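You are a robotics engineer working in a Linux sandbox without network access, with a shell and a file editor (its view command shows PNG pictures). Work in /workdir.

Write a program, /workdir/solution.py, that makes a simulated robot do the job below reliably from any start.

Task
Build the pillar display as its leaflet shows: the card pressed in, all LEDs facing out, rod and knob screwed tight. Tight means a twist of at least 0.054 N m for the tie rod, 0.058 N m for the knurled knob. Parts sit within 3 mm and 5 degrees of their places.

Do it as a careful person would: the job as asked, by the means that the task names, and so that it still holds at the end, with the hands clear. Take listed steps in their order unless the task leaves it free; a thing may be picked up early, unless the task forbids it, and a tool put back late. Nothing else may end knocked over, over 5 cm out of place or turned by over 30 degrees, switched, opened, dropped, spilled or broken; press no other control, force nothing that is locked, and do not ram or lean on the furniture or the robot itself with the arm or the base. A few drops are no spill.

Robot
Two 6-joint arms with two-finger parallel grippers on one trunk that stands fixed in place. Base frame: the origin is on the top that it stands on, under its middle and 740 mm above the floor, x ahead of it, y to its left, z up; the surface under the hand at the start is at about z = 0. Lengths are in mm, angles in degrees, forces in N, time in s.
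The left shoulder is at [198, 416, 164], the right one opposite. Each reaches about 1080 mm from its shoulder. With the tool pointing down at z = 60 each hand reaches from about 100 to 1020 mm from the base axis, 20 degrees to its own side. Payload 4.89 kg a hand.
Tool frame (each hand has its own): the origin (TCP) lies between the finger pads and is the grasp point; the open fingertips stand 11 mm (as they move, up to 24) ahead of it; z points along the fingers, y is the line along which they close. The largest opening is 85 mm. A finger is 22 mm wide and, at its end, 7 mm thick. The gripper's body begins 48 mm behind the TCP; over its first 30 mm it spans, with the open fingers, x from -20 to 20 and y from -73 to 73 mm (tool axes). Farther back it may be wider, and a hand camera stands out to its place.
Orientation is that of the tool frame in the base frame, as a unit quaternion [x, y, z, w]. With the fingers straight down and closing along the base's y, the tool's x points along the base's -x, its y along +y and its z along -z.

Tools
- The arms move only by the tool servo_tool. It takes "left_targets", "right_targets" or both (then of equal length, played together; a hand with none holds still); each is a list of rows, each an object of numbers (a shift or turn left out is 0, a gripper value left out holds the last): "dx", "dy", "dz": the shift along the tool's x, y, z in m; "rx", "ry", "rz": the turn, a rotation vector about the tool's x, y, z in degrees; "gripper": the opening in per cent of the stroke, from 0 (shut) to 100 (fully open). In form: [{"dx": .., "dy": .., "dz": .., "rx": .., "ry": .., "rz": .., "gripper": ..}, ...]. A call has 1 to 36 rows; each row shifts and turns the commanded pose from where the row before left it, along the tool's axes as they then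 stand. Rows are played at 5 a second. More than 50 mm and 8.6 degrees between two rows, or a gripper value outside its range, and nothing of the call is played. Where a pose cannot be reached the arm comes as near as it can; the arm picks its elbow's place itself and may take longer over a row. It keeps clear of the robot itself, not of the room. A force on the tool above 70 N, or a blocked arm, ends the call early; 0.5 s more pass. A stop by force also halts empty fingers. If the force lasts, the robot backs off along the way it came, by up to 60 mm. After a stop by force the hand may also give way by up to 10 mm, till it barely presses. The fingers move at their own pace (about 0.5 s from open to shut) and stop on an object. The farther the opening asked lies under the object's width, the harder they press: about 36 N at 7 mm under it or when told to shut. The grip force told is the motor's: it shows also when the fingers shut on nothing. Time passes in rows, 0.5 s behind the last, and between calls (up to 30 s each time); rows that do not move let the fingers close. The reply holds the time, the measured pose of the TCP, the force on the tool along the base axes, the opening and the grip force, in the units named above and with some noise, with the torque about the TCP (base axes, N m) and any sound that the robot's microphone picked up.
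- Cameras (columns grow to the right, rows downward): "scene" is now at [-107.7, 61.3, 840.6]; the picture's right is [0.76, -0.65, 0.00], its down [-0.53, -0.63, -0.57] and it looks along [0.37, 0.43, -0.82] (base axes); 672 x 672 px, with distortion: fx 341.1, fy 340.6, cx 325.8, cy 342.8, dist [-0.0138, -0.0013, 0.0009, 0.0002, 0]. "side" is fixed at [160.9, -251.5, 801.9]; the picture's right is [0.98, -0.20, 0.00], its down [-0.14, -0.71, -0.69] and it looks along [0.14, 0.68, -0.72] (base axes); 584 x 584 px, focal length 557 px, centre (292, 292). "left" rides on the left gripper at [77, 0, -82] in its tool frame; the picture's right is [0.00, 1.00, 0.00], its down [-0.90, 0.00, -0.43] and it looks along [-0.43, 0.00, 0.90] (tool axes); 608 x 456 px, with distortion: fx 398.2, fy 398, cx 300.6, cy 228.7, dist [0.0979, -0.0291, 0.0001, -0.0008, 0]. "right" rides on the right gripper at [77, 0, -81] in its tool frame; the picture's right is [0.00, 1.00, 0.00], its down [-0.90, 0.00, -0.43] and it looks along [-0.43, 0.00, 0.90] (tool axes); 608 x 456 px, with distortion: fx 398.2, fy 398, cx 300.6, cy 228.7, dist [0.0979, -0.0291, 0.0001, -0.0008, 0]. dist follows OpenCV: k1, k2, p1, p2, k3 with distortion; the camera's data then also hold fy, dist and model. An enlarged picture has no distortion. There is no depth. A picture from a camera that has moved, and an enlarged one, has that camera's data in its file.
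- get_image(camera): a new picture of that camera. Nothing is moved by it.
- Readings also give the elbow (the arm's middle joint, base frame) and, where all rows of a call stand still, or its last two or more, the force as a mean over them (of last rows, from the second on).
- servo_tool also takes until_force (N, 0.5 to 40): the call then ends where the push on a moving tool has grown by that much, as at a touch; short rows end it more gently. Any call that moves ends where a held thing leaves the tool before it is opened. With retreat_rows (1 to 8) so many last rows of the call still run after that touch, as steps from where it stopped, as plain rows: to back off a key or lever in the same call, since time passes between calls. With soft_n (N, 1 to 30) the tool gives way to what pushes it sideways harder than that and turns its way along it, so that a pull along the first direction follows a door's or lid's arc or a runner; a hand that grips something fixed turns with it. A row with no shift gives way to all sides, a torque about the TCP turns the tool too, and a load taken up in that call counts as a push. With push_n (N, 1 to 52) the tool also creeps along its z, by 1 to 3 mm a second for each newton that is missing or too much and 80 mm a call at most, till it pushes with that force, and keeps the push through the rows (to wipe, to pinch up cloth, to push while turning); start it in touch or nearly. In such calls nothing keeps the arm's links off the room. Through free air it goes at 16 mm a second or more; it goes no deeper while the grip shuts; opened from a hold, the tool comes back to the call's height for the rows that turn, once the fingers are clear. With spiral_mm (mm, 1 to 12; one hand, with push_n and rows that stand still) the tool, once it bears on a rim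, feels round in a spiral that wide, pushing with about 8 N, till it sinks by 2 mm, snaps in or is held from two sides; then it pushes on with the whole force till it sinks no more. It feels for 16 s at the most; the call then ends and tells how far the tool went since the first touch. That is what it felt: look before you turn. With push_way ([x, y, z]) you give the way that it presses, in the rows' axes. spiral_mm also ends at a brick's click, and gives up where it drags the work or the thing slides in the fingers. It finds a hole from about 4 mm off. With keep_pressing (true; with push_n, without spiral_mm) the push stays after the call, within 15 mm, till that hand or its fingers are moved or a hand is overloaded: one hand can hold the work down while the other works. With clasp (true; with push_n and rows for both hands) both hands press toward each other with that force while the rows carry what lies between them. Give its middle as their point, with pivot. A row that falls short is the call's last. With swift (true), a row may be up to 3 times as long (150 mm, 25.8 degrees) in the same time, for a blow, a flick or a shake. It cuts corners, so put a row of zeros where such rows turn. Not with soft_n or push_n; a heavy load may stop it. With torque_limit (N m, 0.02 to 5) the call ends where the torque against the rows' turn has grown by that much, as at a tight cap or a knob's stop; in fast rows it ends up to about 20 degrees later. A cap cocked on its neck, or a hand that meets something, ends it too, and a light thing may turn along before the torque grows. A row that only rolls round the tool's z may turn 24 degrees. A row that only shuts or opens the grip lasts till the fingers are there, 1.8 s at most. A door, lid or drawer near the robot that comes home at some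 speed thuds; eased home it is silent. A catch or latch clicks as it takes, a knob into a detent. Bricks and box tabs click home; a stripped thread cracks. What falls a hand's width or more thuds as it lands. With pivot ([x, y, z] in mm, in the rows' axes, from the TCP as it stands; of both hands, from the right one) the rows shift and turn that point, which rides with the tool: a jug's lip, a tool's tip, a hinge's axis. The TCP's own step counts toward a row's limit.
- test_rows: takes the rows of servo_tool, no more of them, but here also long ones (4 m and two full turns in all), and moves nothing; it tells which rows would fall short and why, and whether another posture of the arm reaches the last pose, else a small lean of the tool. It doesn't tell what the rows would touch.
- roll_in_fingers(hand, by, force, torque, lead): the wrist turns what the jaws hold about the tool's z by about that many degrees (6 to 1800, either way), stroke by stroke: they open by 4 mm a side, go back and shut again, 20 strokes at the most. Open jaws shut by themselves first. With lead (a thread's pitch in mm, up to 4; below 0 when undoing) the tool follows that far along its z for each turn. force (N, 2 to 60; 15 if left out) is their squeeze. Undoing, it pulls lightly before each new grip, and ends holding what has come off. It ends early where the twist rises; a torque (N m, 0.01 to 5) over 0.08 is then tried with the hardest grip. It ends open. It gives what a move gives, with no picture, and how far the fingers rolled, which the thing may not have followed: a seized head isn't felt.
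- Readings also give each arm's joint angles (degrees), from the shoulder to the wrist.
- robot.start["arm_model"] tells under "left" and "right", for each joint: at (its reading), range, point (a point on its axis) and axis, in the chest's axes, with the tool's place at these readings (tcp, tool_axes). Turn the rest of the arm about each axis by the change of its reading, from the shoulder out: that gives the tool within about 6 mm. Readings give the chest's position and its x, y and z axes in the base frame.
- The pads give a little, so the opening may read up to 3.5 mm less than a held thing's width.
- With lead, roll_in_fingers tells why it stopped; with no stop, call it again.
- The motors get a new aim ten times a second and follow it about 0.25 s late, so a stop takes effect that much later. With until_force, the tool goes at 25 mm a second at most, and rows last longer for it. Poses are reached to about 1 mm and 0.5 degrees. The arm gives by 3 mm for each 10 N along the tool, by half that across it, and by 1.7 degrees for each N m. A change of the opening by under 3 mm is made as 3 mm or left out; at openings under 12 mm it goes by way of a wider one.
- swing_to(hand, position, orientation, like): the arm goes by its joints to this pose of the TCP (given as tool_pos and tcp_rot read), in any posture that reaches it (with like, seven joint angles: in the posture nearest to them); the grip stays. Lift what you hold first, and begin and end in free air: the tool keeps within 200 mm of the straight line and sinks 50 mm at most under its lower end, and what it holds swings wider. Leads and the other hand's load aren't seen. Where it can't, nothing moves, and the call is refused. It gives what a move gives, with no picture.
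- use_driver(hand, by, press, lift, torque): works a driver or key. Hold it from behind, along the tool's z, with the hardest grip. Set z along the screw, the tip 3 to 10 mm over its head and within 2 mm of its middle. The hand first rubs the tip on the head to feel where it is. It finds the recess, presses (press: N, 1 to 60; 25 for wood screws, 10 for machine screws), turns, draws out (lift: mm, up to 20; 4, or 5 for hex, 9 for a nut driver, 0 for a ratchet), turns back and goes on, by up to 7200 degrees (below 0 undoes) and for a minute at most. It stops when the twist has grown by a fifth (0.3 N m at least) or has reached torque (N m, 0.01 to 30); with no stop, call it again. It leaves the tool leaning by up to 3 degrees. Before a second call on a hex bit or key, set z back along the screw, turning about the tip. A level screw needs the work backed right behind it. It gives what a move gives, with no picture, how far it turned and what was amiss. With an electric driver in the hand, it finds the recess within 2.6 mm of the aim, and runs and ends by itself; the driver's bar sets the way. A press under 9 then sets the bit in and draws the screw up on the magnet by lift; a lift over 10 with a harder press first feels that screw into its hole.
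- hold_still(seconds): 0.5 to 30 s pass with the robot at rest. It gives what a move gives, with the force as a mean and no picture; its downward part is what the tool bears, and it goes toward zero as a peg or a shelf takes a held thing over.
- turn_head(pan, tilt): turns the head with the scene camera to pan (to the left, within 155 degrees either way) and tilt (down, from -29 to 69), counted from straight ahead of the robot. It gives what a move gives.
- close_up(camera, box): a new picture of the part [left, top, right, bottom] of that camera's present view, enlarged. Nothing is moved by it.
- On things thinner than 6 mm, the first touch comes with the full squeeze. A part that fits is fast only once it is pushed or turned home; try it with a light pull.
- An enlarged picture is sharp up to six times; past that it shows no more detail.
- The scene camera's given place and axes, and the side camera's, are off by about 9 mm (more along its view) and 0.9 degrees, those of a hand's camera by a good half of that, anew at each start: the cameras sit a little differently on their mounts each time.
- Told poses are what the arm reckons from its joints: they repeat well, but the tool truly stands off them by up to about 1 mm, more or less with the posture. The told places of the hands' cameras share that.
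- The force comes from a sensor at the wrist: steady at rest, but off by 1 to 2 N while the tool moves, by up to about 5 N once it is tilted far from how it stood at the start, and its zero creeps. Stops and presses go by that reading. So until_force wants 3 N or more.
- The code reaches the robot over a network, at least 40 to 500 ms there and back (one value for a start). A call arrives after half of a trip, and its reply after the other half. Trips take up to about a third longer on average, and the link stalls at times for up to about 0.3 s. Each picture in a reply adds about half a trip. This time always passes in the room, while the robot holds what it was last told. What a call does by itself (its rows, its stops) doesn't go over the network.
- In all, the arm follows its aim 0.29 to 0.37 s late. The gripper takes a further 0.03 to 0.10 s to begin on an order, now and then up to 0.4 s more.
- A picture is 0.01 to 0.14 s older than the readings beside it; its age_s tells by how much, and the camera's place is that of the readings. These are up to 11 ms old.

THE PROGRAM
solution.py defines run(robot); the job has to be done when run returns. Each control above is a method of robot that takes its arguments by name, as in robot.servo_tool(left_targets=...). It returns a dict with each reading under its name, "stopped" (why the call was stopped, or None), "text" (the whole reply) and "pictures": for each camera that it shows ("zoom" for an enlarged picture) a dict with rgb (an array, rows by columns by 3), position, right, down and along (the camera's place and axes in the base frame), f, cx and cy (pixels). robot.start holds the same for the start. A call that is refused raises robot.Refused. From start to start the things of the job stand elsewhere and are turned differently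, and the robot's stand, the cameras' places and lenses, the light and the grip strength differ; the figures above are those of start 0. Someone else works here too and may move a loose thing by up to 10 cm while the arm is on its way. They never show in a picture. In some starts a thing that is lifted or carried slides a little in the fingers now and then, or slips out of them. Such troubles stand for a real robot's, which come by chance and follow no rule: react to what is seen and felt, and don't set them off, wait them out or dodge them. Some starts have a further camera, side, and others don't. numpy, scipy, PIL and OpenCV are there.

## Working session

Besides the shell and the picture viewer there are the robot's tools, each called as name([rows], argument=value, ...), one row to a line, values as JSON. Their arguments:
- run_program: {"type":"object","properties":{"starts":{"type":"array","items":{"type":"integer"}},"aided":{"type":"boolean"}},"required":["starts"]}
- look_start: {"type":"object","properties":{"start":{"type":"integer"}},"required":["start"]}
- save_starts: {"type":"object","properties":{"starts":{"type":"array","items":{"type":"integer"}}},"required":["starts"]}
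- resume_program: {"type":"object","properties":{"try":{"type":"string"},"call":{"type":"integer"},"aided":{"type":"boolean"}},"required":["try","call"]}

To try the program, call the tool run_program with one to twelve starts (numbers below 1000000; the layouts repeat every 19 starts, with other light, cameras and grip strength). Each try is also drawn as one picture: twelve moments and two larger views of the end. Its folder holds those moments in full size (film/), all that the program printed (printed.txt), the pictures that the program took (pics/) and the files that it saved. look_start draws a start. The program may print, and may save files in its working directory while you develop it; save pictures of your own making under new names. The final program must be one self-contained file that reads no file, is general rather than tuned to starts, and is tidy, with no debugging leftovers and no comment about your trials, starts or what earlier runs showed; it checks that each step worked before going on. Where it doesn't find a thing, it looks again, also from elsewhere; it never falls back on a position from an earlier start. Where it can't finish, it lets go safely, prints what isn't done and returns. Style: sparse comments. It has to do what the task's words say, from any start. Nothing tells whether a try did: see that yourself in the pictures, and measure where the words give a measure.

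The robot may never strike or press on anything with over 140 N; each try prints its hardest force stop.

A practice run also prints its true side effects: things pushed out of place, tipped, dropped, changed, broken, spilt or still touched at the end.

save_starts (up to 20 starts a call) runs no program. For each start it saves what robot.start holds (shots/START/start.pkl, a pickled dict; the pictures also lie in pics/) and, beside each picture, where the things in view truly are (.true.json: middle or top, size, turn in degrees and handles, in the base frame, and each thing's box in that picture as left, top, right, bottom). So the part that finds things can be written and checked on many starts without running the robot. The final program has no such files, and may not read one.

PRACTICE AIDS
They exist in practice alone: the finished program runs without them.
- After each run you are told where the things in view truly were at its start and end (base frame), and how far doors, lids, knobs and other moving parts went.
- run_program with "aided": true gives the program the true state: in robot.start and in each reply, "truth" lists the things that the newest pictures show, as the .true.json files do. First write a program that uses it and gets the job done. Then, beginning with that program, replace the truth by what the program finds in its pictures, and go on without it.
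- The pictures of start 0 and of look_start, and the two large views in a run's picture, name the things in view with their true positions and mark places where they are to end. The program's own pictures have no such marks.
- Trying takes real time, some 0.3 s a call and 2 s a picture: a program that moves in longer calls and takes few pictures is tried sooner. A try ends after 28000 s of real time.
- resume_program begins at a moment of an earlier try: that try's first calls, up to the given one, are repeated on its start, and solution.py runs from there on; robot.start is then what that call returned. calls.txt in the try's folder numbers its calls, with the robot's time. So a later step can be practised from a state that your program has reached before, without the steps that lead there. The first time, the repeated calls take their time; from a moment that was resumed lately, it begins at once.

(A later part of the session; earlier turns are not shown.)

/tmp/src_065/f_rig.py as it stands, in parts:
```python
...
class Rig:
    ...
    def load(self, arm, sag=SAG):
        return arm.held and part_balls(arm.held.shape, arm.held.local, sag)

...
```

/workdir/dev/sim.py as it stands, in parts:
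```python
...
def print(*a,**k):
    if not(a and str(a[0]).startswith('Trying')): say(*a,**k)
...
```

```bash
cd /workdir && python3 - <<'E'
import pickle
s=pickle.load(open('shots/186/start.pkl','rb'))
for k,v in s.items():
    if k not in('pictures','text','arm_model','truth'): print(k,v)
print(s['arm_model'])
E
wc -l src/*.py; ls shots | wc -l
```

```text
stopped None
time_s 0.0
left_tool_pos [124.9, 917.9, 299.4]
left_tcp_rot [-0.001, 1.0, 0.001, 0.0]
left_wrist_force [0.0, 0.0, 0.0]
left_wrist_torque [0.0, 0.0, 0.0]
left_gripper_width 85.1
left_grasp_force 0.1
left_joint angles [112.9, -87.4, 0.0, 63.5, -24.0, 89.9, 113.0]
left_elbow [219.0, 814.1, 182.9]
right_tool_pos [472.8, 45.5, 251.4]
right_tcp_rot [0.0, 1.0, 0.001, 0.001]
right_wrist_force [0.0, 0.0, 0.0]
right_wrist_torque [0.0, 0.0, 0.0]
right_gripper_width 85.1
right_grasp_force 0.1
right_joint angles [36.0, 16.8, 0.0, 84.6, 101.5, 90.0, 36.0]
right_elbow [155.1, -342.0, 571.0]
chest position [0.0, 0.0, 163.9]
chest axes [[1.0, -0.0002, 0.0], [0.0002, 1.0, 0.0], [0.0, 0.0, 1.0]]
head pan, tilt [37.0, 58.6]
{'left': {'at': [112.92, -87.42, 0.0, 63.54, -23.98, 89.93, 113.01], 'range': [[-170.0, 170.0], [-95.0, 112.0], [0.0, 0.0], [2.0, 164.0], [-66.0, 273.0], [-170.0, 170.0], [-175.0, 175.0]], 'point': [[60.0, 420.0, 0.0], [-67.1, 473.7, 0.0], [-67.1, 473.7, 0.0], [218.9, 813.8, 19.2], [280.7, 959.9, 377.6], [163.7, 1009.4, 377.6], [124.7, 917.5, 277.4]], 'axis': [[0.0, 0.0, -1.0], [0.9211, -0.3894, 0.0], [0.0, 0.0, 0.0], [0.9211, -0.3894, 0.0], [-0.9211, 0.3894, 0.0], [-0.3894, -0.9211, -0.0019], [0.0003, -0.0022, 1.0]], 'slides': [False, False, False, False, False, False, False], 'tcp': [124.7, 917.8, 135.4], 'tool_axes': [[-1.0, -0.0016, 0.0003], [-0.0016, 1.0, 0.0022], [-0.0003, 0.0022, -1.0]]}, 'right':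 {'at': [36.02, 16.82, 0.0, 84.59, 101.54, 90.02, 35.98], 'range': [[-170.0, 170.0], [-95.0, 112.0], [0.0, 0.0], [2.0, 164.0], [-66.0, 273.0], [-170.0, 170.0], [-175.0, 175.0]], 'point': [[60.0, -420.0, 0.0], [-21.2, -308.4, 0.0], [-21.2, -308.4, 0.0], [155.3, -342.0, 406.9], [466.1, -116.1, 329.3], [391.4, -13.4, 329.3], [472.5, 45.6, 229.6]], 'axis': [[0.0, 0.0, 1.0], [-0.5881, 0.8088, 0.0], [0.0, 0.0, 0.0], [-0.5881, 0.8088, 0.0], [0.5881, -0.8088, 0.0], [-0.8088, -0.5881, -0.0023], [0.0021, 0.001, -1.0]], 'slides': [False, False, False, False, False, False, False], 'tcp': [472.8, 45.7, 87.5], 'tool_axes': [[-1.0, -0.0006, -0.0021], [-0.0006, 1.0, 0.001], [0.0021, 0.001, -1.0]]}}
   266 src/a_shapes.py
   233 src/b_arm.py
   343 src/c_plan.py
   208 src/d_view.py
   184 src/e_find.py
   415 src/ee_stray.py
   308 src/f_rig.py
   399 src/g_sight.py
   504 src/h_job.py
  2860 total
21
```

```bash
cd /workdir && cat src/b_arm.py src/c_plan.py
```

```text
# ---------------------------------------------------------------- the arms

PAD = 12.0  # a grasp's point lies this far ahead of the TCP
SAG = 24.0  # how far a part may slide in the fingers and still be held
HOVER = SAG + 8
OVERHEAD = 190.0  # above everything on the table
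MAST = np.array([(0, 0, 35, 62), (45, 0, 100, 45), (-55, 0, 100, 45)]
                + [(13 - 0.2 * z, 0, z, 40) for z in range(140, 800, 50)] + [(-140, 0, 860, 100)], float)


def fingertip(opening):
    """How far the fingers' ends are ahead of the TCP."""
    return math.sqrt(57 ** 2 - (opening / 2 - 5) ** 2) - 32.5


def finger_boxes(opening):
    half, tip = opening / 2, fingertip(opening)
    one = [((-11, half, tip - 7), (11, half + 7, tip)), ((-11, half, tip - 38), (11, half + 14, tip - 6)),
           ((-14, half + 2, tip - 58), (14, half + 32, tip - 40)), ((-18, 20, -84), (18, 65 + opening / 8, -56)),
           ((-18, half / 2 + 8, -58), (18, half / 2 + 48, tip - 58))]
    one = np.array(one, float)
    return np.sort(np.concatenate([one, one * (1, -1, 1)]), axis=1)


@lru_cache(128)
def hand_model(opening):
    balls = [fill(low, high, 5 if high[2] > -30 else 10) for low, high in finger_boxes(opening)]
    body = [(0, 0, -74, 28), (0, 22, -74, 27), (0, -22, -74, 27), (0, 0, -115, 44), (0, 0, -155, 46),
            (83, 0, -96, 26), (55, 0, -112, 22), (-44, 0, -102, 31)]
    return np.concatenate([np.concatenate(balls) + (0, 0, 0, 1), body])


def hand_balls(opening):
    """The gripper and its camera as balls in the tool frame, margins included."""
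    return hand_model(round(opening))


def part_balls(shape, T, sag=SAG):
    """A part held at pose T in the tool frame as balls, with the room that it takes if it slides down."""
    low, high = shape.bounds
    balls = fill(np.minimum(low, -6) * (1, 1, 0) - sag * UP, np.maximum(high, 6), 9)
    return np.c_[apply(T, balls[:, :3]), balls[:, 3]]


def carried(T, balls):
    """Balls given in the tool frame, at poses T."""
    points = np.einsum('nij,kj->nki', T[:, :3, :3], balls[:, :3]) + T[:, None, :3, 3]
    return np.concatenate([points, np.broadcast_to(balls[:, 3:], points.shape[:2] + (1,))], -1)


class Arm:
    """A UR5e in its elbow-up posture.

    A config is (heading, reach and height of the wrist, pitch, lean, roll), angles in radians.
    """
    UPPER, FORE, SHOULDER, ASIDE, WRIST, TOOL = 425.0, 392.0, 164.0, 134.0, 100.0, 242.0
    HOUSING = ((70, 64), (115, 72), (147, 77))  # the shoulder as balls along its axis

    def __init__(self, name, foot):
        self.name, self.foot = name, np.array([foot[0], foot[1], 0.0])
        self.side = -1.0 if name == 'left' else 1.0
        self.column = np.array([(*foot[:2], z, r) for z, r in ((15, 80), (80, 66), (160, 66), (195, 62))])
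        self.T, self.aim = np.eye(4), np.eye(4)
        self.opening, self.shut = 85.0, False
        self.held, self.gripped, self.slid, self.unsure = None, 0.0, 0.0, False
        self.eye, self.calibrated = np.eye(4), False

    def axes(self, heading, pitch):
        zero = np.zeros_like(heading)
        ahead = np.stack([np.cos(heading), np.sin(heading), zero], -1)
        left = np.stack([-np.sin(heading), np.cos(heading), zero], -1)
        c, s = np.cos(pitch)[..., None], np.sin(pitch)[..., None]
        return ahead, left, c * ahead - s * UP, -s * ahead - c * UP

    def config(self, T):
        x, z = T[..., :3, 0], T[..., :3, 2]
        w = T[..., :3, 3] - self.TOOL * z - self.foot
        reach = np.sqrt(np.maximum(w[..., 0] ** 2 + w[..., 1] ** 2 - self.ASIDE ** 2, 0))
        heading = np.arctan2(w[..., 1], w[..., 0]) - self.side * np.arctan2(self.ASIDE, reach)
        heading = (heading + math.pi) % (2 * math.pi) - math.pi
        ahead, left, _, _ = self.axes(heading, heading)
        pitch = np.arctan2(-(z * ahead).sum(-1), -z[..., 2])
        link = self.axes(heading, pitch)[2]
        lean = np.arcsin(np.clip((z * left).sum(-1), -1, 1))
        roll = np.arctan2((x * np.cross(z, link)).sum(-1), -(x * link).sum(-1))
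        return np.stack([heading, reach, w[..., 2], pitch, lean, roll], -1)

    def pose(self, c):
        heading, reach, height, pitch, lean, roll = np.moveaxis(c, -1, 0)
        ahead, left, link, down = self.axes(heading, pitch)
        z = np.cos(lean)[..., None] * down + np.sin(lean)[..., None] * left
        x = np.sin(roll)[..., None] * np.cross(z, link) - np.cos(roll)[..., None] * link
        T = np.zeros(heading.shape + (4, 4))
        T[..., :3, 0], T[..., :3, 1], T[..., :3, 2], T[..., 3, 3] = x, np.cross(z, x), z, 1
        T[..., :3, 3] = (self.foot + reach[..., None] * ahead + self.side * self.ASIDE * left
                         + height[..., None] * UP + self.TOOL * z)
        return T

    def links(self, T):
        """For poses T: the room left to the joints' limits, and the links as balls."""
        heading, reach, height, pitch, lean, roll = np.moveaxis(self.config(T), -1, 0)
        ahead, left, link, _ = self.axes(heading, pitch)
        inward = self.side * left
        a, h = reach - self.WRIST * np.cos(pitch), height + self.WRIST * np.sin(pitch) - self.SHOULDER
        span = np.maximum(np.hypot(a, h), 40)
        lift = np.arctan2(a, h) - np.arccos(
            np.clip((span ** 2 + self.UPPER ** 2 - self.FORE ** 2) / (2 * span * self.UPPER), -1, 1))
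        room = np.minimum.reduce([
            span - 162, 800 - span, reach - 50, 3 * (166 - np.degrees(np.abs(heading))),
            3 * (168 - np.degrees(np.abs(roll))), 3 * (np.degrees(lift) + 88), 3 * (66 - np.degrees(np.abs(lean)))])
        shoulder = self.foot + self.SHOULDER * UP
        elbow = shoulder + self.UPPER * (np.sin(lift)[:, None] * ahead + np.cos(lift)[:, None] * UP)
        wrist = shoulder + a[:, None] * ahead + h[:, None] * UP
        hand, z = T[:, :3, 3] - self.TOOL * T[:, :3, 2], T[:, :3, 2]
        balls = [(shoulder + s * inward, r) for s, r in self.HOUSING]
        balls += [(shoulder + f * (elbow - shoulder) + 138 * inward, 60) for f in np.linspace(0.1, 0.9, 7)]
        balls += [(elbow + s * inward, 72) for s in (7, 80, 150)]
        balls += [(elbow + f * (wrist - elbow) + 7 * inward, 54) for f in np.linspace(0.15, 0.9, 6)]
        balls += [(wrist + s * inward, 54) for s in (-15, 60, 130)]
        balls += [(wrist + self.ASIDE * inward - 25 * link, 54), (hand - 50 * link, 54),
                  (hand - 20 * z, 54), (hand + 45 * z, 50)]
        return room, np.stack([np.c_[p, np.full(len(p), r)] for p, r in balls], 1)

    def body(self, T, opening):
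        """The hand as a few large balls, with the margin that the robot keeps to itself."""
        hand = [(0, 0, -80, 44), (0, 0, -120, 54), (83, 0, -96, 35), (-44, 0, -102, 41)]
        for s in (-1, 1):
            hand += [(0, s * (opening / 2 + 7), 8, 29), (0, s * (opening / 2 + 18), -28, 32),
                     (0, s * (50 + opening / 8), -62, 34)]
        return carried(T, np.array(hand))

    def bulk(self, T):
        """The whole arm as large balls, with what it holds."""
        balls = [self.links(T)[1], self.body(T, 85)]
        if self.held:
            *half, top = self.held.shape.bounds[1]
            axis = apply(self.held.local, lattice((0,), (0,), np.linspace(0, top, 4)))
            balls.append(carried(T, np.c_[axis, np.full(4, norm(half) + 10)]))
        return np.concatenate(balls, 1)

    def collar_gaps(self, balls):
        """For each pose, the least gap between the balls and the wide part of the first joint, just over the table."""
        d = np.stack([norm(balls[..., :2] - self.foot[:2]) - 99, np.abs(balls[..., 2] - 77) - 39], -1)
        return (norm(np.maximum(d, 0)) + np.minimum(d.max(-1), 0) - balls[..., 3]).min(1)


def ball_gaps(a, b):
    """The least gap between balls a (poses, balls, 4) and balls b, for each pose."""
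    d = norm(a[:, :, None, :3] - b[..., None, :, :3]) - a[:, :, None, 3] - b[..., None, :, 3]
    return d.min((1, 2))


def walls(ends):
    far, left, right = ends
    return [(np.eye(4), np.array([b], float)) for b in (
        [(far - 10, -3000, 0), (3000, 3000, 3000)], [(-3000, left + 20, 0), (3000, 3000, 3000)],
        [(-3000, -3000, 0), (3000, right - 20, 3000)])]


class World:
    """What stands where, and how much room an arm has among it."""

    def __init__(self, arms):
        self.arms, self.things, self.fixed, self.margin = arms, [], [], 0.0
        self.shunned = {arm: [] for arm in arms}  # poses that an arm has failed to get to

    def other(self, arm):
        return self.arms[arm is self.arms[0]]

    def fence(self, leaflet, ends):
        """Takes in the walls, the leaflet and whatever stands beyond the kit on either side."""
        ys = [t.T[1, 3] for t in self.things] + [leaflet[1, 3]]
        spans = [(-228, 228), (-3000, min(ys) - leaflet[1, 3] - 260), (max(ys) - leaflet[1, 3] + 260, 3000)]
        self.fixed = [(leaflet @ turn(y=35), np.array([[(0, a, -10), (60, b, 40)], [(-14, a, 40), (60, b, 345)]]))
                      for a, b in spans]
        self.fixed += [(leaflet, np.array([[(120, a, 0), (200, b, 170)]], float)) for a, b in spans[:1]]
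        self.fixed += [(np.eye(4), np.array([b], float)) for b in (
            [(150, -3000, 0), (3000, min(ys) - 200, 75)], [(150, max(ys) + 200, 0), (3000, 3000, 75)])]
        self.fixed += walls(ends)

    def on(self, parent, kind=None):
        return [t for t in self.things if t.parent is parent and kind in (None, t.kind)]

    def solids(self, ignore=()):
        loose = [t for t in self.things if not isinstance(t.parent, Arm) and t not in ignore]
        return [t.solid for t in loose] + self.fixed

    def ball_room(self, balls, ignore=(), cap=40.0):
        room = np.minimum((balls[..., 2] - balls[..., 3]).min(-1) + 1, cap)
        for T, boxes in self.solids(ignore):
            corners = apply(T, lattice(*zip(boxes[:, 0].min(0), boxes[:, 1].max(0))))
            reach = balls[..., 3:] + cap
            near = ((balls[..., :3] > corners.min(0) - reach) & (balls[..., :3] < corners.max(0) + reach)).all(-1)
            if near.any():
                picked = balls[near]
                np.minimum.at(room, np.nonzero(near)[0], box_distances(picked[:, :3], T, boxes) - picked[:, 3])
        return room

    def room(self, arm, poses, opening, ignore=(), load=None):
        """The least free distance at each pose; below zero it is out of reach or touches something."""
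        T = np.array(poses).reshape(-1, 4, 4)
        room, links = arm.links(T)
        whole = np.concatenate([links, arm.body(T, opening)], 1)
        columns = np.concatenate([a.column for a in self.arms])
        room = np.minimum.reduce([
            room, ball_gaps(whole[:, 22:], links[:, :3]) + 2, ball_gaps(whole[:, 22:], links[:, 3:10]) + 6,
            ball_gaps(arm.body(T, 85), links[:, 13:20]) - 4, ball_gaps(whole[:, 13:], columns),
            ball_gaps(whole[:, 3:], MAST)]) - self.margin
        live = room > -5
        if live.any():
            hand = hand_balls(opening) if load is None else np.concatenate([hand_balls(opening), load])
            hand = carried(T[live], hand)
            room[live] = np.minimum.reduce([room[live], self.ball_room(links[live], ignore),
                                            self.ball_room(hand, ignore, 20.0),
                                            *(a.collar_gaps(hand) for a in self.arms)])
            if load is not None:
                robot = np.concatenate([links[live, :10], np.tile(arm.column, (live.sum(), 1, 1))], 1)
                room[live] = np.minimum(room[live], ball_gaps(hand[:, -len(load):], robot) - 4)
        return room

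    def swing(self, arm, ignore=()):
        """The headings that the arm can turn to before its shoulder sweeps into something."""
        now = arm.config(arm.T)[0]
        headings = now + np.radians(np.arange(-200, 201))
        inward = arm.side * arm.axes(headings, headings)[1]
        balls = [np.c_[arm.foot + arm.SHOULDER * UP + s * inward, np.full(len(inward), r)] for s, r in arm.HOUSING]
        room = self.ball_room(np.stack(balls, 1), ignore) - self.margin / 2
        tight = room < min(room[200], 1) - 0.01
        above, below = np.nonzero(tight[200:])[0], np.nonzero(tight[200::-1])[0]
        return (headings[201 - below[0]] if len(below) else -math.pi,
                headings[199 + above[0]] if len(above) else math.pi)


# ---------------------------------------------------------------- choosing grasps

SPARE, LOOSE = 18.0, 8.0  # the opening over a part's width when taking it and when letting go
FIRST_TURN = range(0, 151, 15)  # the steps of the turn that starts a thread


class Grasp:
    """Where the tool is in a part's frame."""

    def __init__(self, yaw, tilt, height, width, aside=0.0, cost=0.0, y=0.0):
        self.G = shift(0, y, height) @ turn(z=yaw) @ shift(aside) @ DOWN @ turn(y=tilt) @ shift(z=-PAD)
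        self.width, self.edgewise = width, width > 35
        self.cost = cost + (tilt / 15) ** 2 + abs(aside) / 10


def above(floor, tilt):
    """The grasp's height at which the lower corner of a tilted finger is at floor."""
    t = math.radians(abs(tilt))
    return floor + 12.5 * math.cos(t) + 11 * math.sin(t)


def grasps(kind, to_seat=True):
    halves, quarters, eighths = (0, 180), range(0, 360, 90), range(0, 360, 45)
    if kind == 'card':
        return [Grasp(a, t, h, 7, math.copysign(s, t), (h - 46) / 4 + s / 3) for a in halves
                for t in (0, 8, -8, 16, -16, 22, -22, 32, -32) for h in (46, 52) for s in (0, 9)]
    if kind == 'rod':
        return [Grasp(a, 0, 108, 12) for a in eighths]
    if kind == 'post':
        return [Grasp(a, t, 121, 15) for a in quarters for t in (0, 15, -15, 28, -28, 42)]
    if kind == 'module':
        return [Grasp(a, t, 106, 13, math.copysign(s, t), 3 * (t > 0), 0.5) for a in halves
                for t in (-16, -22, 22, -32, 32, -42, 42) for s in (4, 10)]
    if kind == 'cap':
        return [Grasp(a, t, above(13.5, t), 34) for a in quarters for t in (0, 14, -14, 28, -28, 42, -42)]
    if kind == 'knob':
        return [Grasp(a, t, above(2, t), 28) for a in eighths for t in ((0,) if to_seat else (0, 20, -20, 38, -38))]
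    return [Grasp(a, t, above(35.5, t), 9, y=17) for a in halves for t in (0, 15, -15, 30, -30, 42)]


def slanted_grasps(kind, across):
    """Grasps for a part that lies or leans, closing along its y or, if across, along its x.

    The fingers come slantwise over its top end and may have to stop short of what it lies on.
    """
    width, half, heights = {
        'card': ((7, 20, (48, 40, 58)), (40, 3.5, (44, 36, 24))), 'rod': ((12, 6, (108, 90, 70, 45)),) * 2,
        'post': ((15, 7.5, (121, 100, 80, 60, 35)),) * 2, 'module': ((13, 33, (104, 85)), (66, 6.5, (100, 80, 60, 40))),
        'cap': ((34, 17, (30,)),) * 2, 'knob': ((28, 14, (19, 9, -2)),) * 2}[kind][across]
    found, tilts = [], (25, 35, 45, 55, 65, 78, 90, 115, 135, 155)
    for yaw, tilt, (rank, height) in itertools.product((0, 180), tilts, enumerate(heights)):
< truncated lines 287-320 >
..., top})


def crowding(room):
    return np.where(room < 0, np.inf, np.maximum(8 - room, 0) ** 2 / 12)


def cheapest(options):
    return min(filter(None, options), key=lambda o: o.cost, default=None)


class Planner:
    def __init__(self, world):
        self.world = world

    def rate(self, arm, strokes, opening, ignore=(), load=None):
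        """The cost of each stroke (a list of poses); infinite where it cannot be made."""
        T = np.array(strokes)
        config, cost = arm.config(T), np.full(len(T), np.inf)
        low, high = self.world.swing(arm, ignore)
        live = (config[..., 0].min(1) >= low) & (config[..., 0].max(1) <= high)
        room = np.full(len(T), np.inf)
        for some in np.array_split(T, [1], axis=1):
            if live.any() and some.size:
                rooms = self.world.room(arm, some[live], opening, ignore, load).reshape(live.sum(), -1)
                room[live] = np.minimum(room[live], rooms.min(1))
                live &= room >= 0
        reach, roll = config[live, 0, 1], config[live, 0, 5]
        cost[live] = crowding(room[live]) + (roll / 2.2) ** 2 + np.maximum(np.abs(reach - 450) - 200, 0) / 60
        for S in self.world.shunned[arm]:
            cost += 8 * (norm((T - S)[..., :3, :] * (200, 200, 200, 1)).max(-1) < 25).any(1)
        return cost

    def seating(self, part, arm, grasp, parent, seats, extra=0.0):
        """The best of the seats for a part in this grasp, or None."""
        frame, stroke = np.eye(4) if parent is None else parent.T, stroke_of(part, parent)
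        G = inv(part.local) if part.parent is arm else grasp.G
        strokes = [[raised(frame @ S @ G, h) for h in rises(stroke + HOVER)] for S in seats]
        if part.shape.rounds and parent and parent.kind == 'base':
            strokes = [poses + [frame @ S @ turn(z=-a) @ G for a in FIRST_TURN] for poses, S in zip(strokes, seats)]
        costs = extra + self.rate(arm, strokes, grasp.width + LOOSE, [part])
        if costs.min() < np.inf:
            under, load = [part, parent] + (self.world.on(parent) if parent else []), part_balls(part.shape, inv(G))
            costs += crowding(self.world.room(arm, [s[2] for s in strokes], grasp.width, under, load))
        if costs.min() < np.inf:
            return Option(costs.min(), part, arm, grasp, parent, seats[costs.argmin()])

    def picks(self, part, *sets):
        """The ways to take a part by any of these sets of grasps, as (cost, arm, grasp), the cheapest first."""
        found, top = [], stroke_of(part, part.parent) + part.sunk + HOVER
        sets = [[g for g in choices if abs((part.T @ g.G)[2, 1]) < 0.7] for choices in sets]
        for arm, choices in itertools.product(self.world.arms, filter(None, sets)):
            def rate(heights, opening):
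                return self.rate(arm, [[part.drawn(g.G, h) for h in heights] for g in choices], opening, [part])
            opening = min(choices[0].width + SPARE, 85)
            costs = rate(rises(top), opening)
            choices, costs = [g for g, c in zip(choices, costs) if c < np.inf], costs[costs < np.inf]
            if choices and part.astray:
                costs += rate([1], choices[0].width)
            if choices and part.parent is None:
                costs += 8 * np.isinf(rate((85, 110, 140), opening))
            found += [(c + g.cost + 4 * (not arm.calibrated), arm, g) for c, g in zip(costs, choices) if c < np.inf]
        return sorted(found, key=lambda pick: pick[0])

    def all_picks(self, part):
        sets = [grasps(part.kind, False)] if part.upright else []
        return self.picks(part, *sets, *[slanted_grasps(part.kind, across) for across in (0, 1) if part.astray])

    def best(self, part, picks, parent, seats, extra=0.0):
        """The best way to take a part by one of the picks and bring it to one of the seats, or None."""
        best = None
        for cost, arm, grasp in picks:
            if best and cost + 0.5 >= best.cost:
                break
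            best = cheapest([best, self.seating(part, arm, grasp, parent, seats, cost + extra)])
        return best

    def inset(self, T):
        """How near a place is to a shoulder; what stands there is in the way, so it goes first and comes last."""
        return max(0.0, 330 - min(norm(T[:2, 3] - arm.foot[:2]) for arm in self.world.arms))

    def open_seats(self, part, base):
        """The base, its free seats for a part, and what each costs."""
        taken = [t.local[:3, 3] for t in self.world.on(base, part.kind)]
        seats = [S @ turn(z=a) for S in SEATS[part.kind] if all(norm(S[:3, 3] - p) > 10 for p in taken)
                 for a in TURNS[part.kind]]
        extra = np.array([self.inset(base.T @ S) / 5 for S in seats])
        return base, seats, extra - extra.min()

    def to_base(self, part, base):
        if part.upright:
            return self.best(part, self.picks(part, grasps(part.kind)), *self.open_seats(part, base))

    def next_move(self, kind, base):
        """The best way to bring a part of this kind to the base, or None."""
        parts = [t for t in self.world.things if t.kind == kind and t.parent is not base]
        parts = [t for t in parts if t.astray] or parts
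        for part in sorted(parts, key=lambda t: (t.parent is not None, -self.inset(t.T), t.T[0, 3])):
            option = self.to_base(part, base)
            if option:
                return option

    def relay(self, part, spots, onward, rests=(np.eye(4),)):
        """A way to set a part down at one of the spots, from where onward finds a way on."""
        kept = part.local
        picks = [pick for pick in self.all_picks(part) if any((rest @ pick[2].G)[2, 2] < -0.3 for rest in rests)]
        for spot in spots:
            seats = table_seats([spot], rests)
            while seats and (option := self.best(part, picks, None, seats)):
                part.local = option.seat
                good, part.local = onward(), kept
                if good:
                    return option
                seats = [S for S in seats if S is not option.seat]

    def rescue(self, part, base, spots):
        """A way to bring a stray part, turned round if need be, to the base, its holder or upright onto the table."""
        kept, kind, (parent, seat) = part.local, part.kind, part.home
        ways = [kept] + [kept @ turn(z=180)] * (kind == 'card')
        ways += [kept @ end_for_end(part)] if kind in ('post', 'module') and kept[2, 2] < 0.5 else []
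        for part.local in ways:
            picks = self.all_picks(part)
            option = picks and (
                kind in ('card', 'post') and self.best(part, picks, *self.open_seats(part, base))
                or parent and self.best(part, picks, parent, [seat @ turn(z=a) for a in TURNS[kind]])
                or kind not in ('card', 'rod') and self.relay(part, spots, lambda: self.to_base(part, base)))
            if option:
                return option
        part.local = kept

    def behind(self, part, bearing):
        """Places for the shut fingers from which to push a stray part on a bearing, as (arm, pose), the best first."""
        poses, costs, way = [], [], turn(z=bearing)[:3, 0]
        for f in (0.5, 0.3, 0.7, 0.1, 0.9)[:5 if part.shape.height > 100 else 3]:
            x, y, z = apply(part.T, (0, 0, f * part.shape.height))
            for yaw, tilt, side in itertools.product(range(0, 360, 45), (0, 20, -20, 38, -38), (0, 20, -20)):
                T = flat(x, y, bearing + yaw, max(z - 2, 1.5)) @ DOWN @ turn(x=side) @ turn(y=tilt)
                if (way @ T[:3, :2] * T[2, :2]).max() < 0.08:  # the lowest corner leads, so as not to ride up
                    poses.append(T @ shift(11 * np.sign(tilt), -7 * np.sign(side), -fingertip(0)))
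                    costs.append((abs(tilt) + abs(side)) / 10 + 30 * abs(f - 0.5) + 2 * (yaw % 90 > 0))
        poses, backs = np.array(poses), np.outer(np.arange(110), way)
        tips = carried(poses, hand_balls(0)[hand_balls(0)[:, 2] > 0])[:, None]
        gaps = box_distances(tips[..., :3] - backs[:, None], *part.solid) - tips[..., 3]
        poses[:, :3, 3] -= backs[(gaps.min(-1) > 2).argmax(1)]
        strokes = [[raised(T, h) for h in (0, 15, 40)] for T in poses]
        found = [(cost + 4 * (not arm.calibrated), arm, T) for arm in self.world.arms
                 for cost, T in zip(costs + self.rate(arm, strokes, 0), poses) if cost < np.inf]
        return [place[1:] for place in sorted(found, key=lambda place: place[0])[:20]]

    def pushes(self, part, visited):
        """Ways to push a stray part into the open, as (arm, tool pose, offset, where it ends), the best first."""
        skin = part.skin()
        solids = self.world.solids([part]) + [(shift(*arm.foot), box(90, 90, 0, 200)[None]) for arm in self.world.arms]
        solids.append((np.eye(4), np.array([box(10, 3000, 0, 200), box(110, 75, 0, 200)])))

        def room(offset):
            return min(box_distances(skin + offset, T, boxes).min() for T, boxes in solids)
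        ways, places, lengthwise = [], {}, math.degrees(math.atan2(part.T[1, 2], part.T[0, 2]))
        for distance, bearing in itertools.product((25, 50, 85, 130), lengthwise + np.arange(0, 360, 15)):
            offset = distance * turn(z=bearing)[:3, 0]
            if (min(room(f * offset) for f in (0.2, 0.4, 0.6, 0.8, 1)) > min(room(0), 4) - 1.5
                    and all(norm(part.T[:3, 3] + offset - T[:3, 3]) > 15 for T in visited)):
                ways.append((0.25 * distance - min(room(offset), 45), bearing, offset))
        for _, bearing, offset in sorted(ways, key=lambda way: way[0]):
            if bearing not in places:
                places[bearing] = self.behind(part, bearing)
            for arm, T in places[bearing]:
                stroke = [shift(*f * offset) @ T for f in (1, 0.25, 0.5, 0.75)] + [shift(*offset + 40 * UP) @ T]
                if self.rate(arm, [stroke], 0, [part])[0] < np.inf:
                    moved, topples = shift(*offset) @ part.T, room(offset) > 4 and part.kind not in TOPS
                    yield arm, T, offset, laid_flat(part, moved) if topples else moved
                    break

    def away(self, rack, part):
        """Offsets that take the rack away from a stray part beside it, and not up to the robot, the best first."""
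        def room(points, offset=(0, 0)):
            return box_distances(points - np.r_[offset, 0], *rack.solid).min()
        skin, feet = part.skin(), np.array([arm.foot for arm in self.world.arms] + [(0, 0, 0)])
        if room(skin) > 30 or room(skin.mean(0) * (1, 1, 0)) < 1:
            return []
        offsets = sorted((45 * turn(z=a)[:2, 0] for a in range(0, 360, 30)), key=lambda offset: -room(skin, offset))
        return [o for o in offsets if room(skin, o) > room(skin) + 20 and room(feet, o) > min(room(feet), 110)]

    def drag(self, thing, offset):
        """A way to slide the base by its card slot, or the rack by a module, or None."""
        riders = self.world.on(thing)
        goal = shift(*offset) @ thing.T
        rim = np.array([e[0] + f * (e[1] - e[0]) for e in thing.shape.edges[:4] for f in np.arange(0, 1, 0.1)])
        rim = np.c_[rim[:, :2], np.full(len(rim), 9.0), np.full(len(rim), 1.0)]
        before, after = (self.world.ball_room(np.c_[apply(T, rim[:, :3]), rim[:, 3]][None], [thing] + riders)[0]
                         for T in (thing.T, goal))
        if after < min(before, 6) or (thing.kind == 'base' and riders):
            return None
        handles = [thing] if thing.kind == 'base' else sorted(riders, key=lambda t: self.inset(t.T))
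        for handle in handles:
            choices, options = grasps(handle.kind), []
            for arm in self.world.arms:
                here = [handle.T @ g.G for g in choices]
                costs = self.rate(arm, [[T, raised(T, 36)] for T in here], choices[0].width + SPARE, [handle])
                kept, thing.local = thing.local, goal
                costs += self.rate(arm, [[shift(*offset, h) @ T for h in (0, 36)] for T in here],
                                   choices[0].width + LOOSE, [handle])
                thing.local = kept
                costs += 4 * (not arm.calibrated)
                options += [Option(c + g.cost, handle, arm, g, None, shift(*offset) @ handle.T)
                            for c, g in zip(costs, choices) if c < np.inf]
            if options:
                return cheapest(options)

    def rehearse(self, base, kinds):
        """How many parts of these kinds can be brought to the base in turn; a part on the table may be relayed."""
        things, arms = self.world.things, self.world.arms
        kept, count = ([(t.parent, t.local) for t in things], [arm.T for arm in arms]), 0
        self.world.margin += 3
        for kind in kinds:
            if kind in ('cap', 'knob'):
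                ghost = Thing(kind, base.T @ SEATS[kind][0])
                option = self.to_base(ghost, base)
                ghost = [t for t in things if t.kind == kind]
            else:
                option = self.next_move(kind, base)
                ghost = [option.part] if option else []
            if option is None:
                break
            for part in ghost:
                part.attach(base, option.target)
            option.arm.T, count = option.target @ option.grasp.G, count + 1
        self.world.margin -= 3
        for thing, (parent, local) in zip(things, kept[0]):
            thing.parent, thing.local = parent, local
        for arm, T in zip(arms, kept[1]):
            arm.T = T
        return count

    def make_room(self, base, rack, kinds, moved):
        """The least offsets of the rack and the base with which the arms get at all seats and parts.

        The base, which has been moved by so much already, stays within 5 cm of where it stood.
        """
        foot = min((arm.foot for arm in self.world.arms), key=lambda p: norm(base.T[:3, 3] - p))
        along = rack.T[:2, 1] * np.sign(rack.T[:2, 1] @ (rack.T[:3, 3] - foot)[:2])
        bearing = math.degrees(math.atan2(*(base.T[:3, 3] - foot)[1::-1]))
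        outward = [d * turn(z=bearing + a)[:2, 0] for d in (15, 30, 44) for a in (0, 35, -35, 65, -65)]
        still = [np.zeros(2)]
        pairs = itertools.product(still + [d * along for d in range(15, 106, 15) if self.drag(rack, d * along)],
                                  still + [offset for offset in outward if norm(moved + offset) < 46])
        kept, best = (rack.local, base.local), (-1, None)
        for pair in sorted(pairs, key=lambda p: norm(p[0]) + 2.5 * norm(p[1])):
            rack.local, base.local = shift(*pair[0]) @ kept[0], kept[1]
            if pair[1].any() and not self.drag(base, pair[1]):
                continue
            base.local = shift(*pair[1]) @ kept[1]
            best = max(best, (self.rehearse(base, kinds), pair), key=lambda b: b[0])
            if best[0] == len(kinds):
                break
        rack.local, base.local = kept
        return best[1]
```

```bash
cd /workdir && cat src/f_rig.py
```

```text
# ---------------------------------------------------------------- moving

class Dropped(Trouble):
    """The held part has left the fingers."""


class NoWay(Trouble):
    """No free path leads to a pose."""


def between(start, poses, step=44.0, angle=7.5):
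    """Poses that lead from start straight through the given ones, in steps no longer than step or angle."""
    found = []
    for last, goal in zip([start, *poses], poses):
        distance, degrees = gap(last, goal)
        count = max(1, math.ceil(max(distance / step, degrees / angle) - 1e-6))
        found += [blend(last, goal, (k + 1) / count) for k in range(count)]
    return found


def rows_along(start, poses, step):
    poses = between(start, poses, step, 8.2)
    steps = [untwist(inv(a) @ b) * (1e-3, 1e-3, 1e-3, 1, 1, 1) for a, b in zip([start] + poses, poses)]
    return [dict(zip(('dx', 'dy', 'dz', 'rx', 'ry', 'rz'), v.tolist())) for v in steps]


def curve(arm, configs, step=44.0, angle=7.5):
    """Poses along the configs, each about a row from the last."""
    poses = []
    for a, b in zip(configs, configs[1:]):
        fine = arm.pose(np.linspace(a, b, 9))
        need = np.array([gap(p, q) for p, q in zip(fine, fine[1:])]).max(0) * 8 / (step, angle)
        poses += list(arm.pose(np.linspace(a, b, math.ceil(need.max()) + 1))[1:])
    return poses or [arm.pose(configs[-1])]


def leeway(poses, ends, rooms):
    """The room that the poses of a path should have; near its ends, which have these rooms, it may be tight."""
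    points = np.array(poses)[:, :3, 3]
    return np.minimum(12, np.min([room - 1 + 0.08 * norm(points - T[:3, 3]) for T, room in zip(ends, rooms)], 0))


def thread_through(nodes, lengths, free):
    """The shortest chain of free legs from the first node to the second, or None; only promising legs are tried."""
    near = lengths <= np.sort(lengths)[:, :24][:, -1:]
    graph, tried = lengths * (near | near.T), {}
    while len(tried) < 400:
        before, chain = dijkstra(graph, indices=1, return_predecessors=True)[1], [0]
        while chain[-1] not in (1, -9999):
            chain.append(before[chain[-1]])
        if chain[-1] < 0:
            break
        for i, j in set(zip(chain, chain[1:])) - tried.keys():
            tried[i, j] = free(np.linspace(nodes[i], nodes[j], 3 + int(12 * lengths[i, j]))).all()
            graph[i, j] = graph[j, i] = graph[i, j] * tried[i, j]
        if all(tried[leg] for leg in zip(chain, chain[1:])):
            return nodes[chain]


class Rig:
    """The robot: its calls, and paths that keep clear of what is known."""

    def __init__(self, robot):
        self.robot = robot
        self.robot = Spy(robot)  # DBG
        chest = robot.start['chest position']
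        self.arms = [Arm(name, np.add(robot.start['arm_model'][name]['point'][0], chest)) for name in ('left', 'right')]
        self.world, self.sounds, self.dice = World(self.arms), '', np.random.default_rng(0)
        self.read(robot.start)
        for arm in self.arms:
            arm.aim = arm.T

    def read(self, reply):
        self.reply = reply
        self.sounds += str(reply.get('heard', ''))
        for arm in self.arms:
            arm.T = shift(*reply[arm.name + '_tool_pos'])
            arm.T[:3, :3] = Rotation.from_quat(reply[arm.name + '_tcp_rot']).as_matrix()
            arm.opening = float(reply[arm.name + '_gripper_width'])
        return reply

    def force(self, arm):
        return np.array(self.reply.get(arm.name + '_mean force', self.reply[arm.name + '_wrist_force']), float)

    def servo(self, arm, rows, **options):
        self.read(self.robot.servo_tool(**{arm.name + '_targets': rows}, **options))
        trace(self, arm, rows, options)  # DBG
        return self.reply

    def move(self, arm, poses, step=48.0, pressing=False, **options):
        """Moves through the poses. True if it got there, False if a touch that was asked for ended it."""
        poses = np.array(poses).reshape(-1, 4, 4)
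        if self.in_the_way(arm, poses) and not self.world.other(arm).shut:
            self.park(self.world.other(arm), [arm.T, *poses[::-2]])
        rows = rows_along(arm.aim, poses, step) + [{}, {}]
        for first in range(0, len(rows), 36):
            stopped = self.servo(arm, rows[first:first + 36], **options)['stopped']
            short = any('out of reach' in key for key in self.reply)
            if stopped or short:
                break
        distance, degrees = gap(poses[-1], arm.T)
        errs(arm, poses[-1], len(rows)) if not stopped else 0  # DBG
        close = distance < 2 and degrees < 1 and not stopped
        pressing = (pressing or norm(self.force(arm)) > 12) and not stopped and not short
        arm.aim = poses[-1] if pressing else blend(poses[-1], arm.T, 0.3 if close else 1)
        if arm.held is not None and (arm.opening < 0.8 or 'left the tool' in (stopped or '')):
            raise Dropped(f'the {arm.held.kind} left the fingers')
        if short or not stopped and distance > 7 + 0.3 * norm(self.force(arm)):
            self.world.margin = min(self.world.margin + 3 * short, 6)
            stopped = 'it fell short'
        if stopped and 'as was asked' not in stopped:
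            self.world.shunned[arm].append(poses[-1])
            raise Trouble(f'the {arm.name} arm did not get there: {stopped}')
        return not stopped

    def grip(self, arm, opening):
        arm.shut = opening == 0
        if arm.shut or abs(opening - arm.opening) > 2:
            self.servo(arm, [{'gripper': min(100.0, opening / 0.852)}])

    def spread(self, arm, opening):
        """Sets the empty fingers to an opening, high up if they have no room for it where they are."""
        now, then = (self.world.room(arm, arm.T, width)[0] for width in (arm.opening, opening))
        note('trouble spread', now, then) if then < min(now, 0) else 0  # DBG
        if then < min(now, 0) and not self.park(arm, [self.world.other(arm).T]):
            raise NoWay(f'the {arm.name} hand has no room to open')
        self.grip(arm, opening)

    def load(self, arm, sag=SAG):
        return arm.held and part_balls(arm.held.shape, arm.held.local, sag)

    def clearest(self, arm, ways, ends, load):
        """The first way that has room to spare, else the one with most, or None; a way is a path and its fine steps."""
        best, most, tight = None, -np.inf, self.world.room(arm, ends, arm.opening, load=load)
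        for path, fine in ways:
            room, need = self.world.room(arm, fine, arm.opening, load=load), leeway(fine, ends, tight)
            if (room >= need).all():
                return path
            if (room >= np.minimum(need, 0)).all() and (room - need).min() > most:
                best, most = path, (room - need).min()
        return best

    def way_up(self, arm, T, sag=SAG):
        """Two poses that lead from T into the open: a step aside from under the robot's joints, and a rise."""
        offsets = [np.zeros(2)] + [d * turn(z=a)[:2, 0] for d in (12, 25, 45, 75) for a in range(0, 360, 45)]
        rise = np.arange(0, max(OVERHEAD + 70 - T[2, 3], 1), 12)
        ways = (([shift(*o) @ T, shift(*o, rise[-1]) @ T],
                 [shift(*f * o) @ T for f in np.arange(0, 1, 0.125)] + [shift(*o, h) @ T for h in rise])
                for o in offsets)
        return self.clearest(arm, ways, [T], self.load(arm, sag))

    def arcs(self, arm, first, last):
        """Ways between two poses; a long one leads over the top of everything."""
        start, end, heights = arm.config(first), arm.config(last), [None, 0, 490, 580, 650, 720]
        if norm(last[:2, 3] - first[:2, 3]) > 120:
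            balls = carried(np.array([first, last]), self.load(arm) if arm.held else hand_balls(arm.opening))
            over = max(np.array([start[2], end[2]]) + OVERHEAD - (balls[..., 2] - balls[..., 3]).min(1))
            heights = [min(over, 720), min(over + 70, 720)] + heights
        for height in heights:
            tops = [np.r_[c[:2], max(height, start[2], end[2]), c[3:]] for c in (start, end) if height is not None]
            for top in tops:
                rise = min(top[2] + arm.WRIST * math.sin(top[3]) - arm.SHOULDER, 720)
                top[1] = min(top[1], arm.WRIST * math.cos(top[3]) + math.sqrt(740 ** 2 - rise ** 2))
            yield curve(arm, [start, *tops, end]), curve(arm, [start, *tops, end], 14, 5)

    def route(self, arm, goal):
        """A free path to the goal, or None."""
        ends, load = [arm.aim, goal], self.load(arm)
        if self.world.room(arm, goal, arm.opening, load=load)[0] < -0.5:
            return None
        path = self.clearest(arm, self.arcs(arm, *ends), ends, load)
        if path is None and min(T[2, 3] for T in ends) < OVERHEAD + 50:
            out, back = (self.way_up(arm, T) for T in ends)
            tops = out and back and [out[-1], back[-1]]
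            path = tops and self.clearest(arm, self.arcs(arm, *tops), tops, load)
            path = path and between(arm.aim, out) + path + between(back[1], [back[0], goal])
        return path

    def roam(self, arm, goal, shy=False):
        """A path by way of random configs, or None; if shy, it keeps clear of the other arm, too."""
        ends, load, other = np.array([arm.aim, goal]), self.load(arm), self.world.other(arm)
        tight, bulk = self.world.room(arm, ends, arm.opening, load=load), other.bulk(other.T[None])[0]
        apart = min(26, ball_gaps(arm.bulk(ends[:1]), bulk)[0] - 0.5)

        def free(configs):
            poses = arm.pose(configs)
            good = self.world.room(arm, poses, arm.opening, load=load) >= np.minimum(leeway(poses, ends, tight), 3)
            return good & (ball_gaps(arm.bulk(poses), bulk) >= apart) if shy else good
        scale, (first, last) = np.array([0.22, 100, 100, 0.3, 0.3, 0.7]), arm.config(ends)
        if tight[1] < -0.5 or not free(last[None])[0]:
            return None
        lifts = np.outer((0, 25, 50, 90, 150, 250), np.eye(6)[2])
        centres = np.concatenate([first + lifts, last + lifts, np.linspace(first, last, 6) + lifts[-1]])
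        spreads = scale * np.geomspace(0.05, 1.5, 60)[:, None, None]
        nodes = centres + self.dice.normal(size=(60, *centres.shape)) * spreads
        nodes = np.concatenate([centres[1:6], centres[7:], *nodes])
        nodes = nodes[(np.abs(nodes[:, [0, 3, 5]]) < (3, 1.3, 3)).all(1) & (nodes[:, 1] > 0)]
        nodes = np.concatenate([[first, last], nodes[free(nodes)]])
        chain = thread_through(nodes, norm((nodes[:, None] - nodes) / scale), free)
        return None if chain is None else curve(arm, chain)

    def arm_gap(self, arm, poses, others):
        """For each pose of the other arm, its least distance from this arm at any of the poses."""
        return ball_gaps(self.world.other(arm).bulk(np.array(others)), arm.bulk(np.array(poses)).reshape(-1, 4))

    def in_the_way(self, arm, path):
        """Whether the other arm stands too near a path of this one."""
        other = [self.world.other(arm).T]
        return self.arm_gap(arm, path, other)[0] < min(25, self.arm_gap(arm, [arm.T], other)[0] - 1)

    def stances(self, arm, poses):
        """Poses high up at which an arm is away from poses of the other one, the best first."""
        heading, (low, high) = arm.config(arm.T)[0], self.world.swing(arm)
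        stances = [(r, z, 0) for r in (300, 420, 540, 660) for z in (640, 760)] + [(260, 860, -1), (420, 860, -1)]
        spots = np.array([(h, *stance, 0, 0) for stance in stances
                          for h in np.clip(np.r_[heading, np.radians(np.arange(-120, 121, 10))], low, high)])
        spots = np.unique(spots, axis=0)
        parked = arm.pose(spots)
        apart = np.array([self.arm_gap(arm, [T], poses).min() for T in parked])
        cost = np.maximum(150 - apart, 0) + 25 * np.abs(spots[:, 0] - heading) + np.abs(spots[:, 1] - 420) / 20
        cost += np.maximum(-parked[:, 0, 3], 0) / 4
        cost[(self.world.room(arm, parked, 85, load=self.load(arm)) < 5)
             | (apart < min(30, self.arm_gap(arm, [arm.T], poses).min() + 5))] = np.inf
        return [parked[k] for k in np.argsort(cost)[:16] if cost[k] < np.inf]

    def park(self, arm, poses, in_turn=False):
        """Takes an arm away from poses of the other one; in turn, the other may first have to make way."""
        best, stances = None, self.stances(arm, poses)
        for path in filter(None, itertools.chain((self.route(arm, T) for T in stances),
                                                 (self.roam(arm, T, True) for T in stances[::8]))):
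            if not self.in_the_way(arm, path):
                return self.move(arm, path)
            best = best or path
        if best and in_turn and self.park(self.world.other(arm), [arm.T] + best[::-2]):
            return self.park(arm, poses[1:])

    def clear_path(self, arm, goal, effort):
        """A free path, or None. With some effort the arms make way for each other, with more they roam."""
        for attempt in range(3):
            path = self.route(arm, goal) or effort > 1 and self.roam(arm, goal)
            if not path or not self.in_the_way(arm, path):
                return path
            if not (effort and attempt < 2 and self.park(self.world.other(arm), [arm.T] + path[::-2], True)):
                return effort > 1 and self.roam(arm, goal, True)

    def travel(self, arm, goal, effort=2):
        """Goes to the goal by a free path, and backs off if it meets something there."""
        path = self.clear_path(arm, goal, effort)
        if path:
            steps = list(zip([arm.aim] + path, path))[-2:] if goal[2, 3] < 300 else []
            back = ([arm.aim] + path)[:-6:-1]
            self.move(arm, path[:len(path) - len(steps)] + [blend(a, b, f) for a, b in steps for f in (0.34, 0.67, 1)])
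            if norm(self.force(arm)) < 12:
                return
            self.move(arm, back, 25)
        self.world.shunned[arm].append(goal)
        raise NoWay(f'the {arm.name} arm has no free path')

    def feel(self, arm, goal, force=6.0, step=4.0, slack=0.0):
        """Goes toward the goal; True if it meets something twice at one place, or once within slack of the goal."""
        last = None
        for _ in range(5):
            if self.move(arm, goal, step, until_force=force):
                return False
            if gap(goal, arm.T)[0] < slack or last is not None and gap(last, arm.T)[0] < 1:
                break
            last = arm.T
        return True

    def view(self, arm, tool, rgb=np.zeros((456, 608, 3), np.uint8), f=HAND_FOCAL, centre=HAND_CENTRE):
        """The view from the hand at a tool pose; without a picture it tells what could be seen from there."""
        other = self.world.other(arm)
        screens = [(tool, finger_boxes(arm.opening) + [[-2], [2]])]
        if arm.held is not None:
            screens.append((tool @ arm.held.local, arm.held.shape.screens))
        balls = [arm.links(tool[None])[1][0, :19], other.links(other.T[None])[1][0], arm.column, other.column]
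        return View(rgb, f, centre, tool @ MOUNT, arm, screens, np.concatenate(balls))

    def enlarged(self, camera, edges):
        picture = self.robot.close_up(camera=camera, box=edges)['pictures']['zoom']
        T = shift(*picture['position'])
        T[:3, :3] = Rotation.from_matrix(np.transpose([picture[k] for k in ('right', 'down', 'along')])).as_matrix()
        return picture['rgb'], picture['f'], (picture['cx'], picture['cy']), T

    def picture(self, arm, points=None, margin=12.0):
        """A picture from the hand, enlarged to the points if there are any."""
        low, size = np.zeros(2), HAND_SIZE
        if points is not None:
            uv = np.clip(self.view(arm, arm.T).project(points), 0, HAND_SIZE)
            size = HAND_SIZE * np.clip(((np.ptp(uv, axis=0) + 2 * margin) / HAND_SIZE).max(), 0.2, 1)
            low = np.clip((uv.min(0) + uv.max(0) - size) / 2, 0, HAND_SIZE - size)
        rgb, f, centre, camera = self.enlarged(arm.name, np.r_[low, np.minimum(low + size, HAND_SIZE)].round().tolist())
        tool = camera @ inv(MOUNT)
        tool[:3, 3] = arm.T[:3, 3]
        return self.view(arm, tool, rgb, f, centre)

    def head_pictures(self, pan, centres):
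        """The whole view from the head, and enlarged pictures of the table round the centres."""
        self.read(self.robot.turn_head(pan=pan, tilt=62))
        size = np.array(self.robot.start['pictures']['scene']['rgb'].shape[1::-1])
        views = [View(*self.enlarged('scene', [0, 0, *size.tolist()]))]
        for x, y in centres:
            uv = views[0].project(lattice((x - 220, x + 220), (y - 220, y + 220), (0,))) / views[0].rgb.shape[1::-1]
            edges = np.clip([uv.min(0), uv.max(0)], 0, 1) * size
            views.append(View(*self.enlarged('scene', edges.ravel().round().tolist())))
        return views
```

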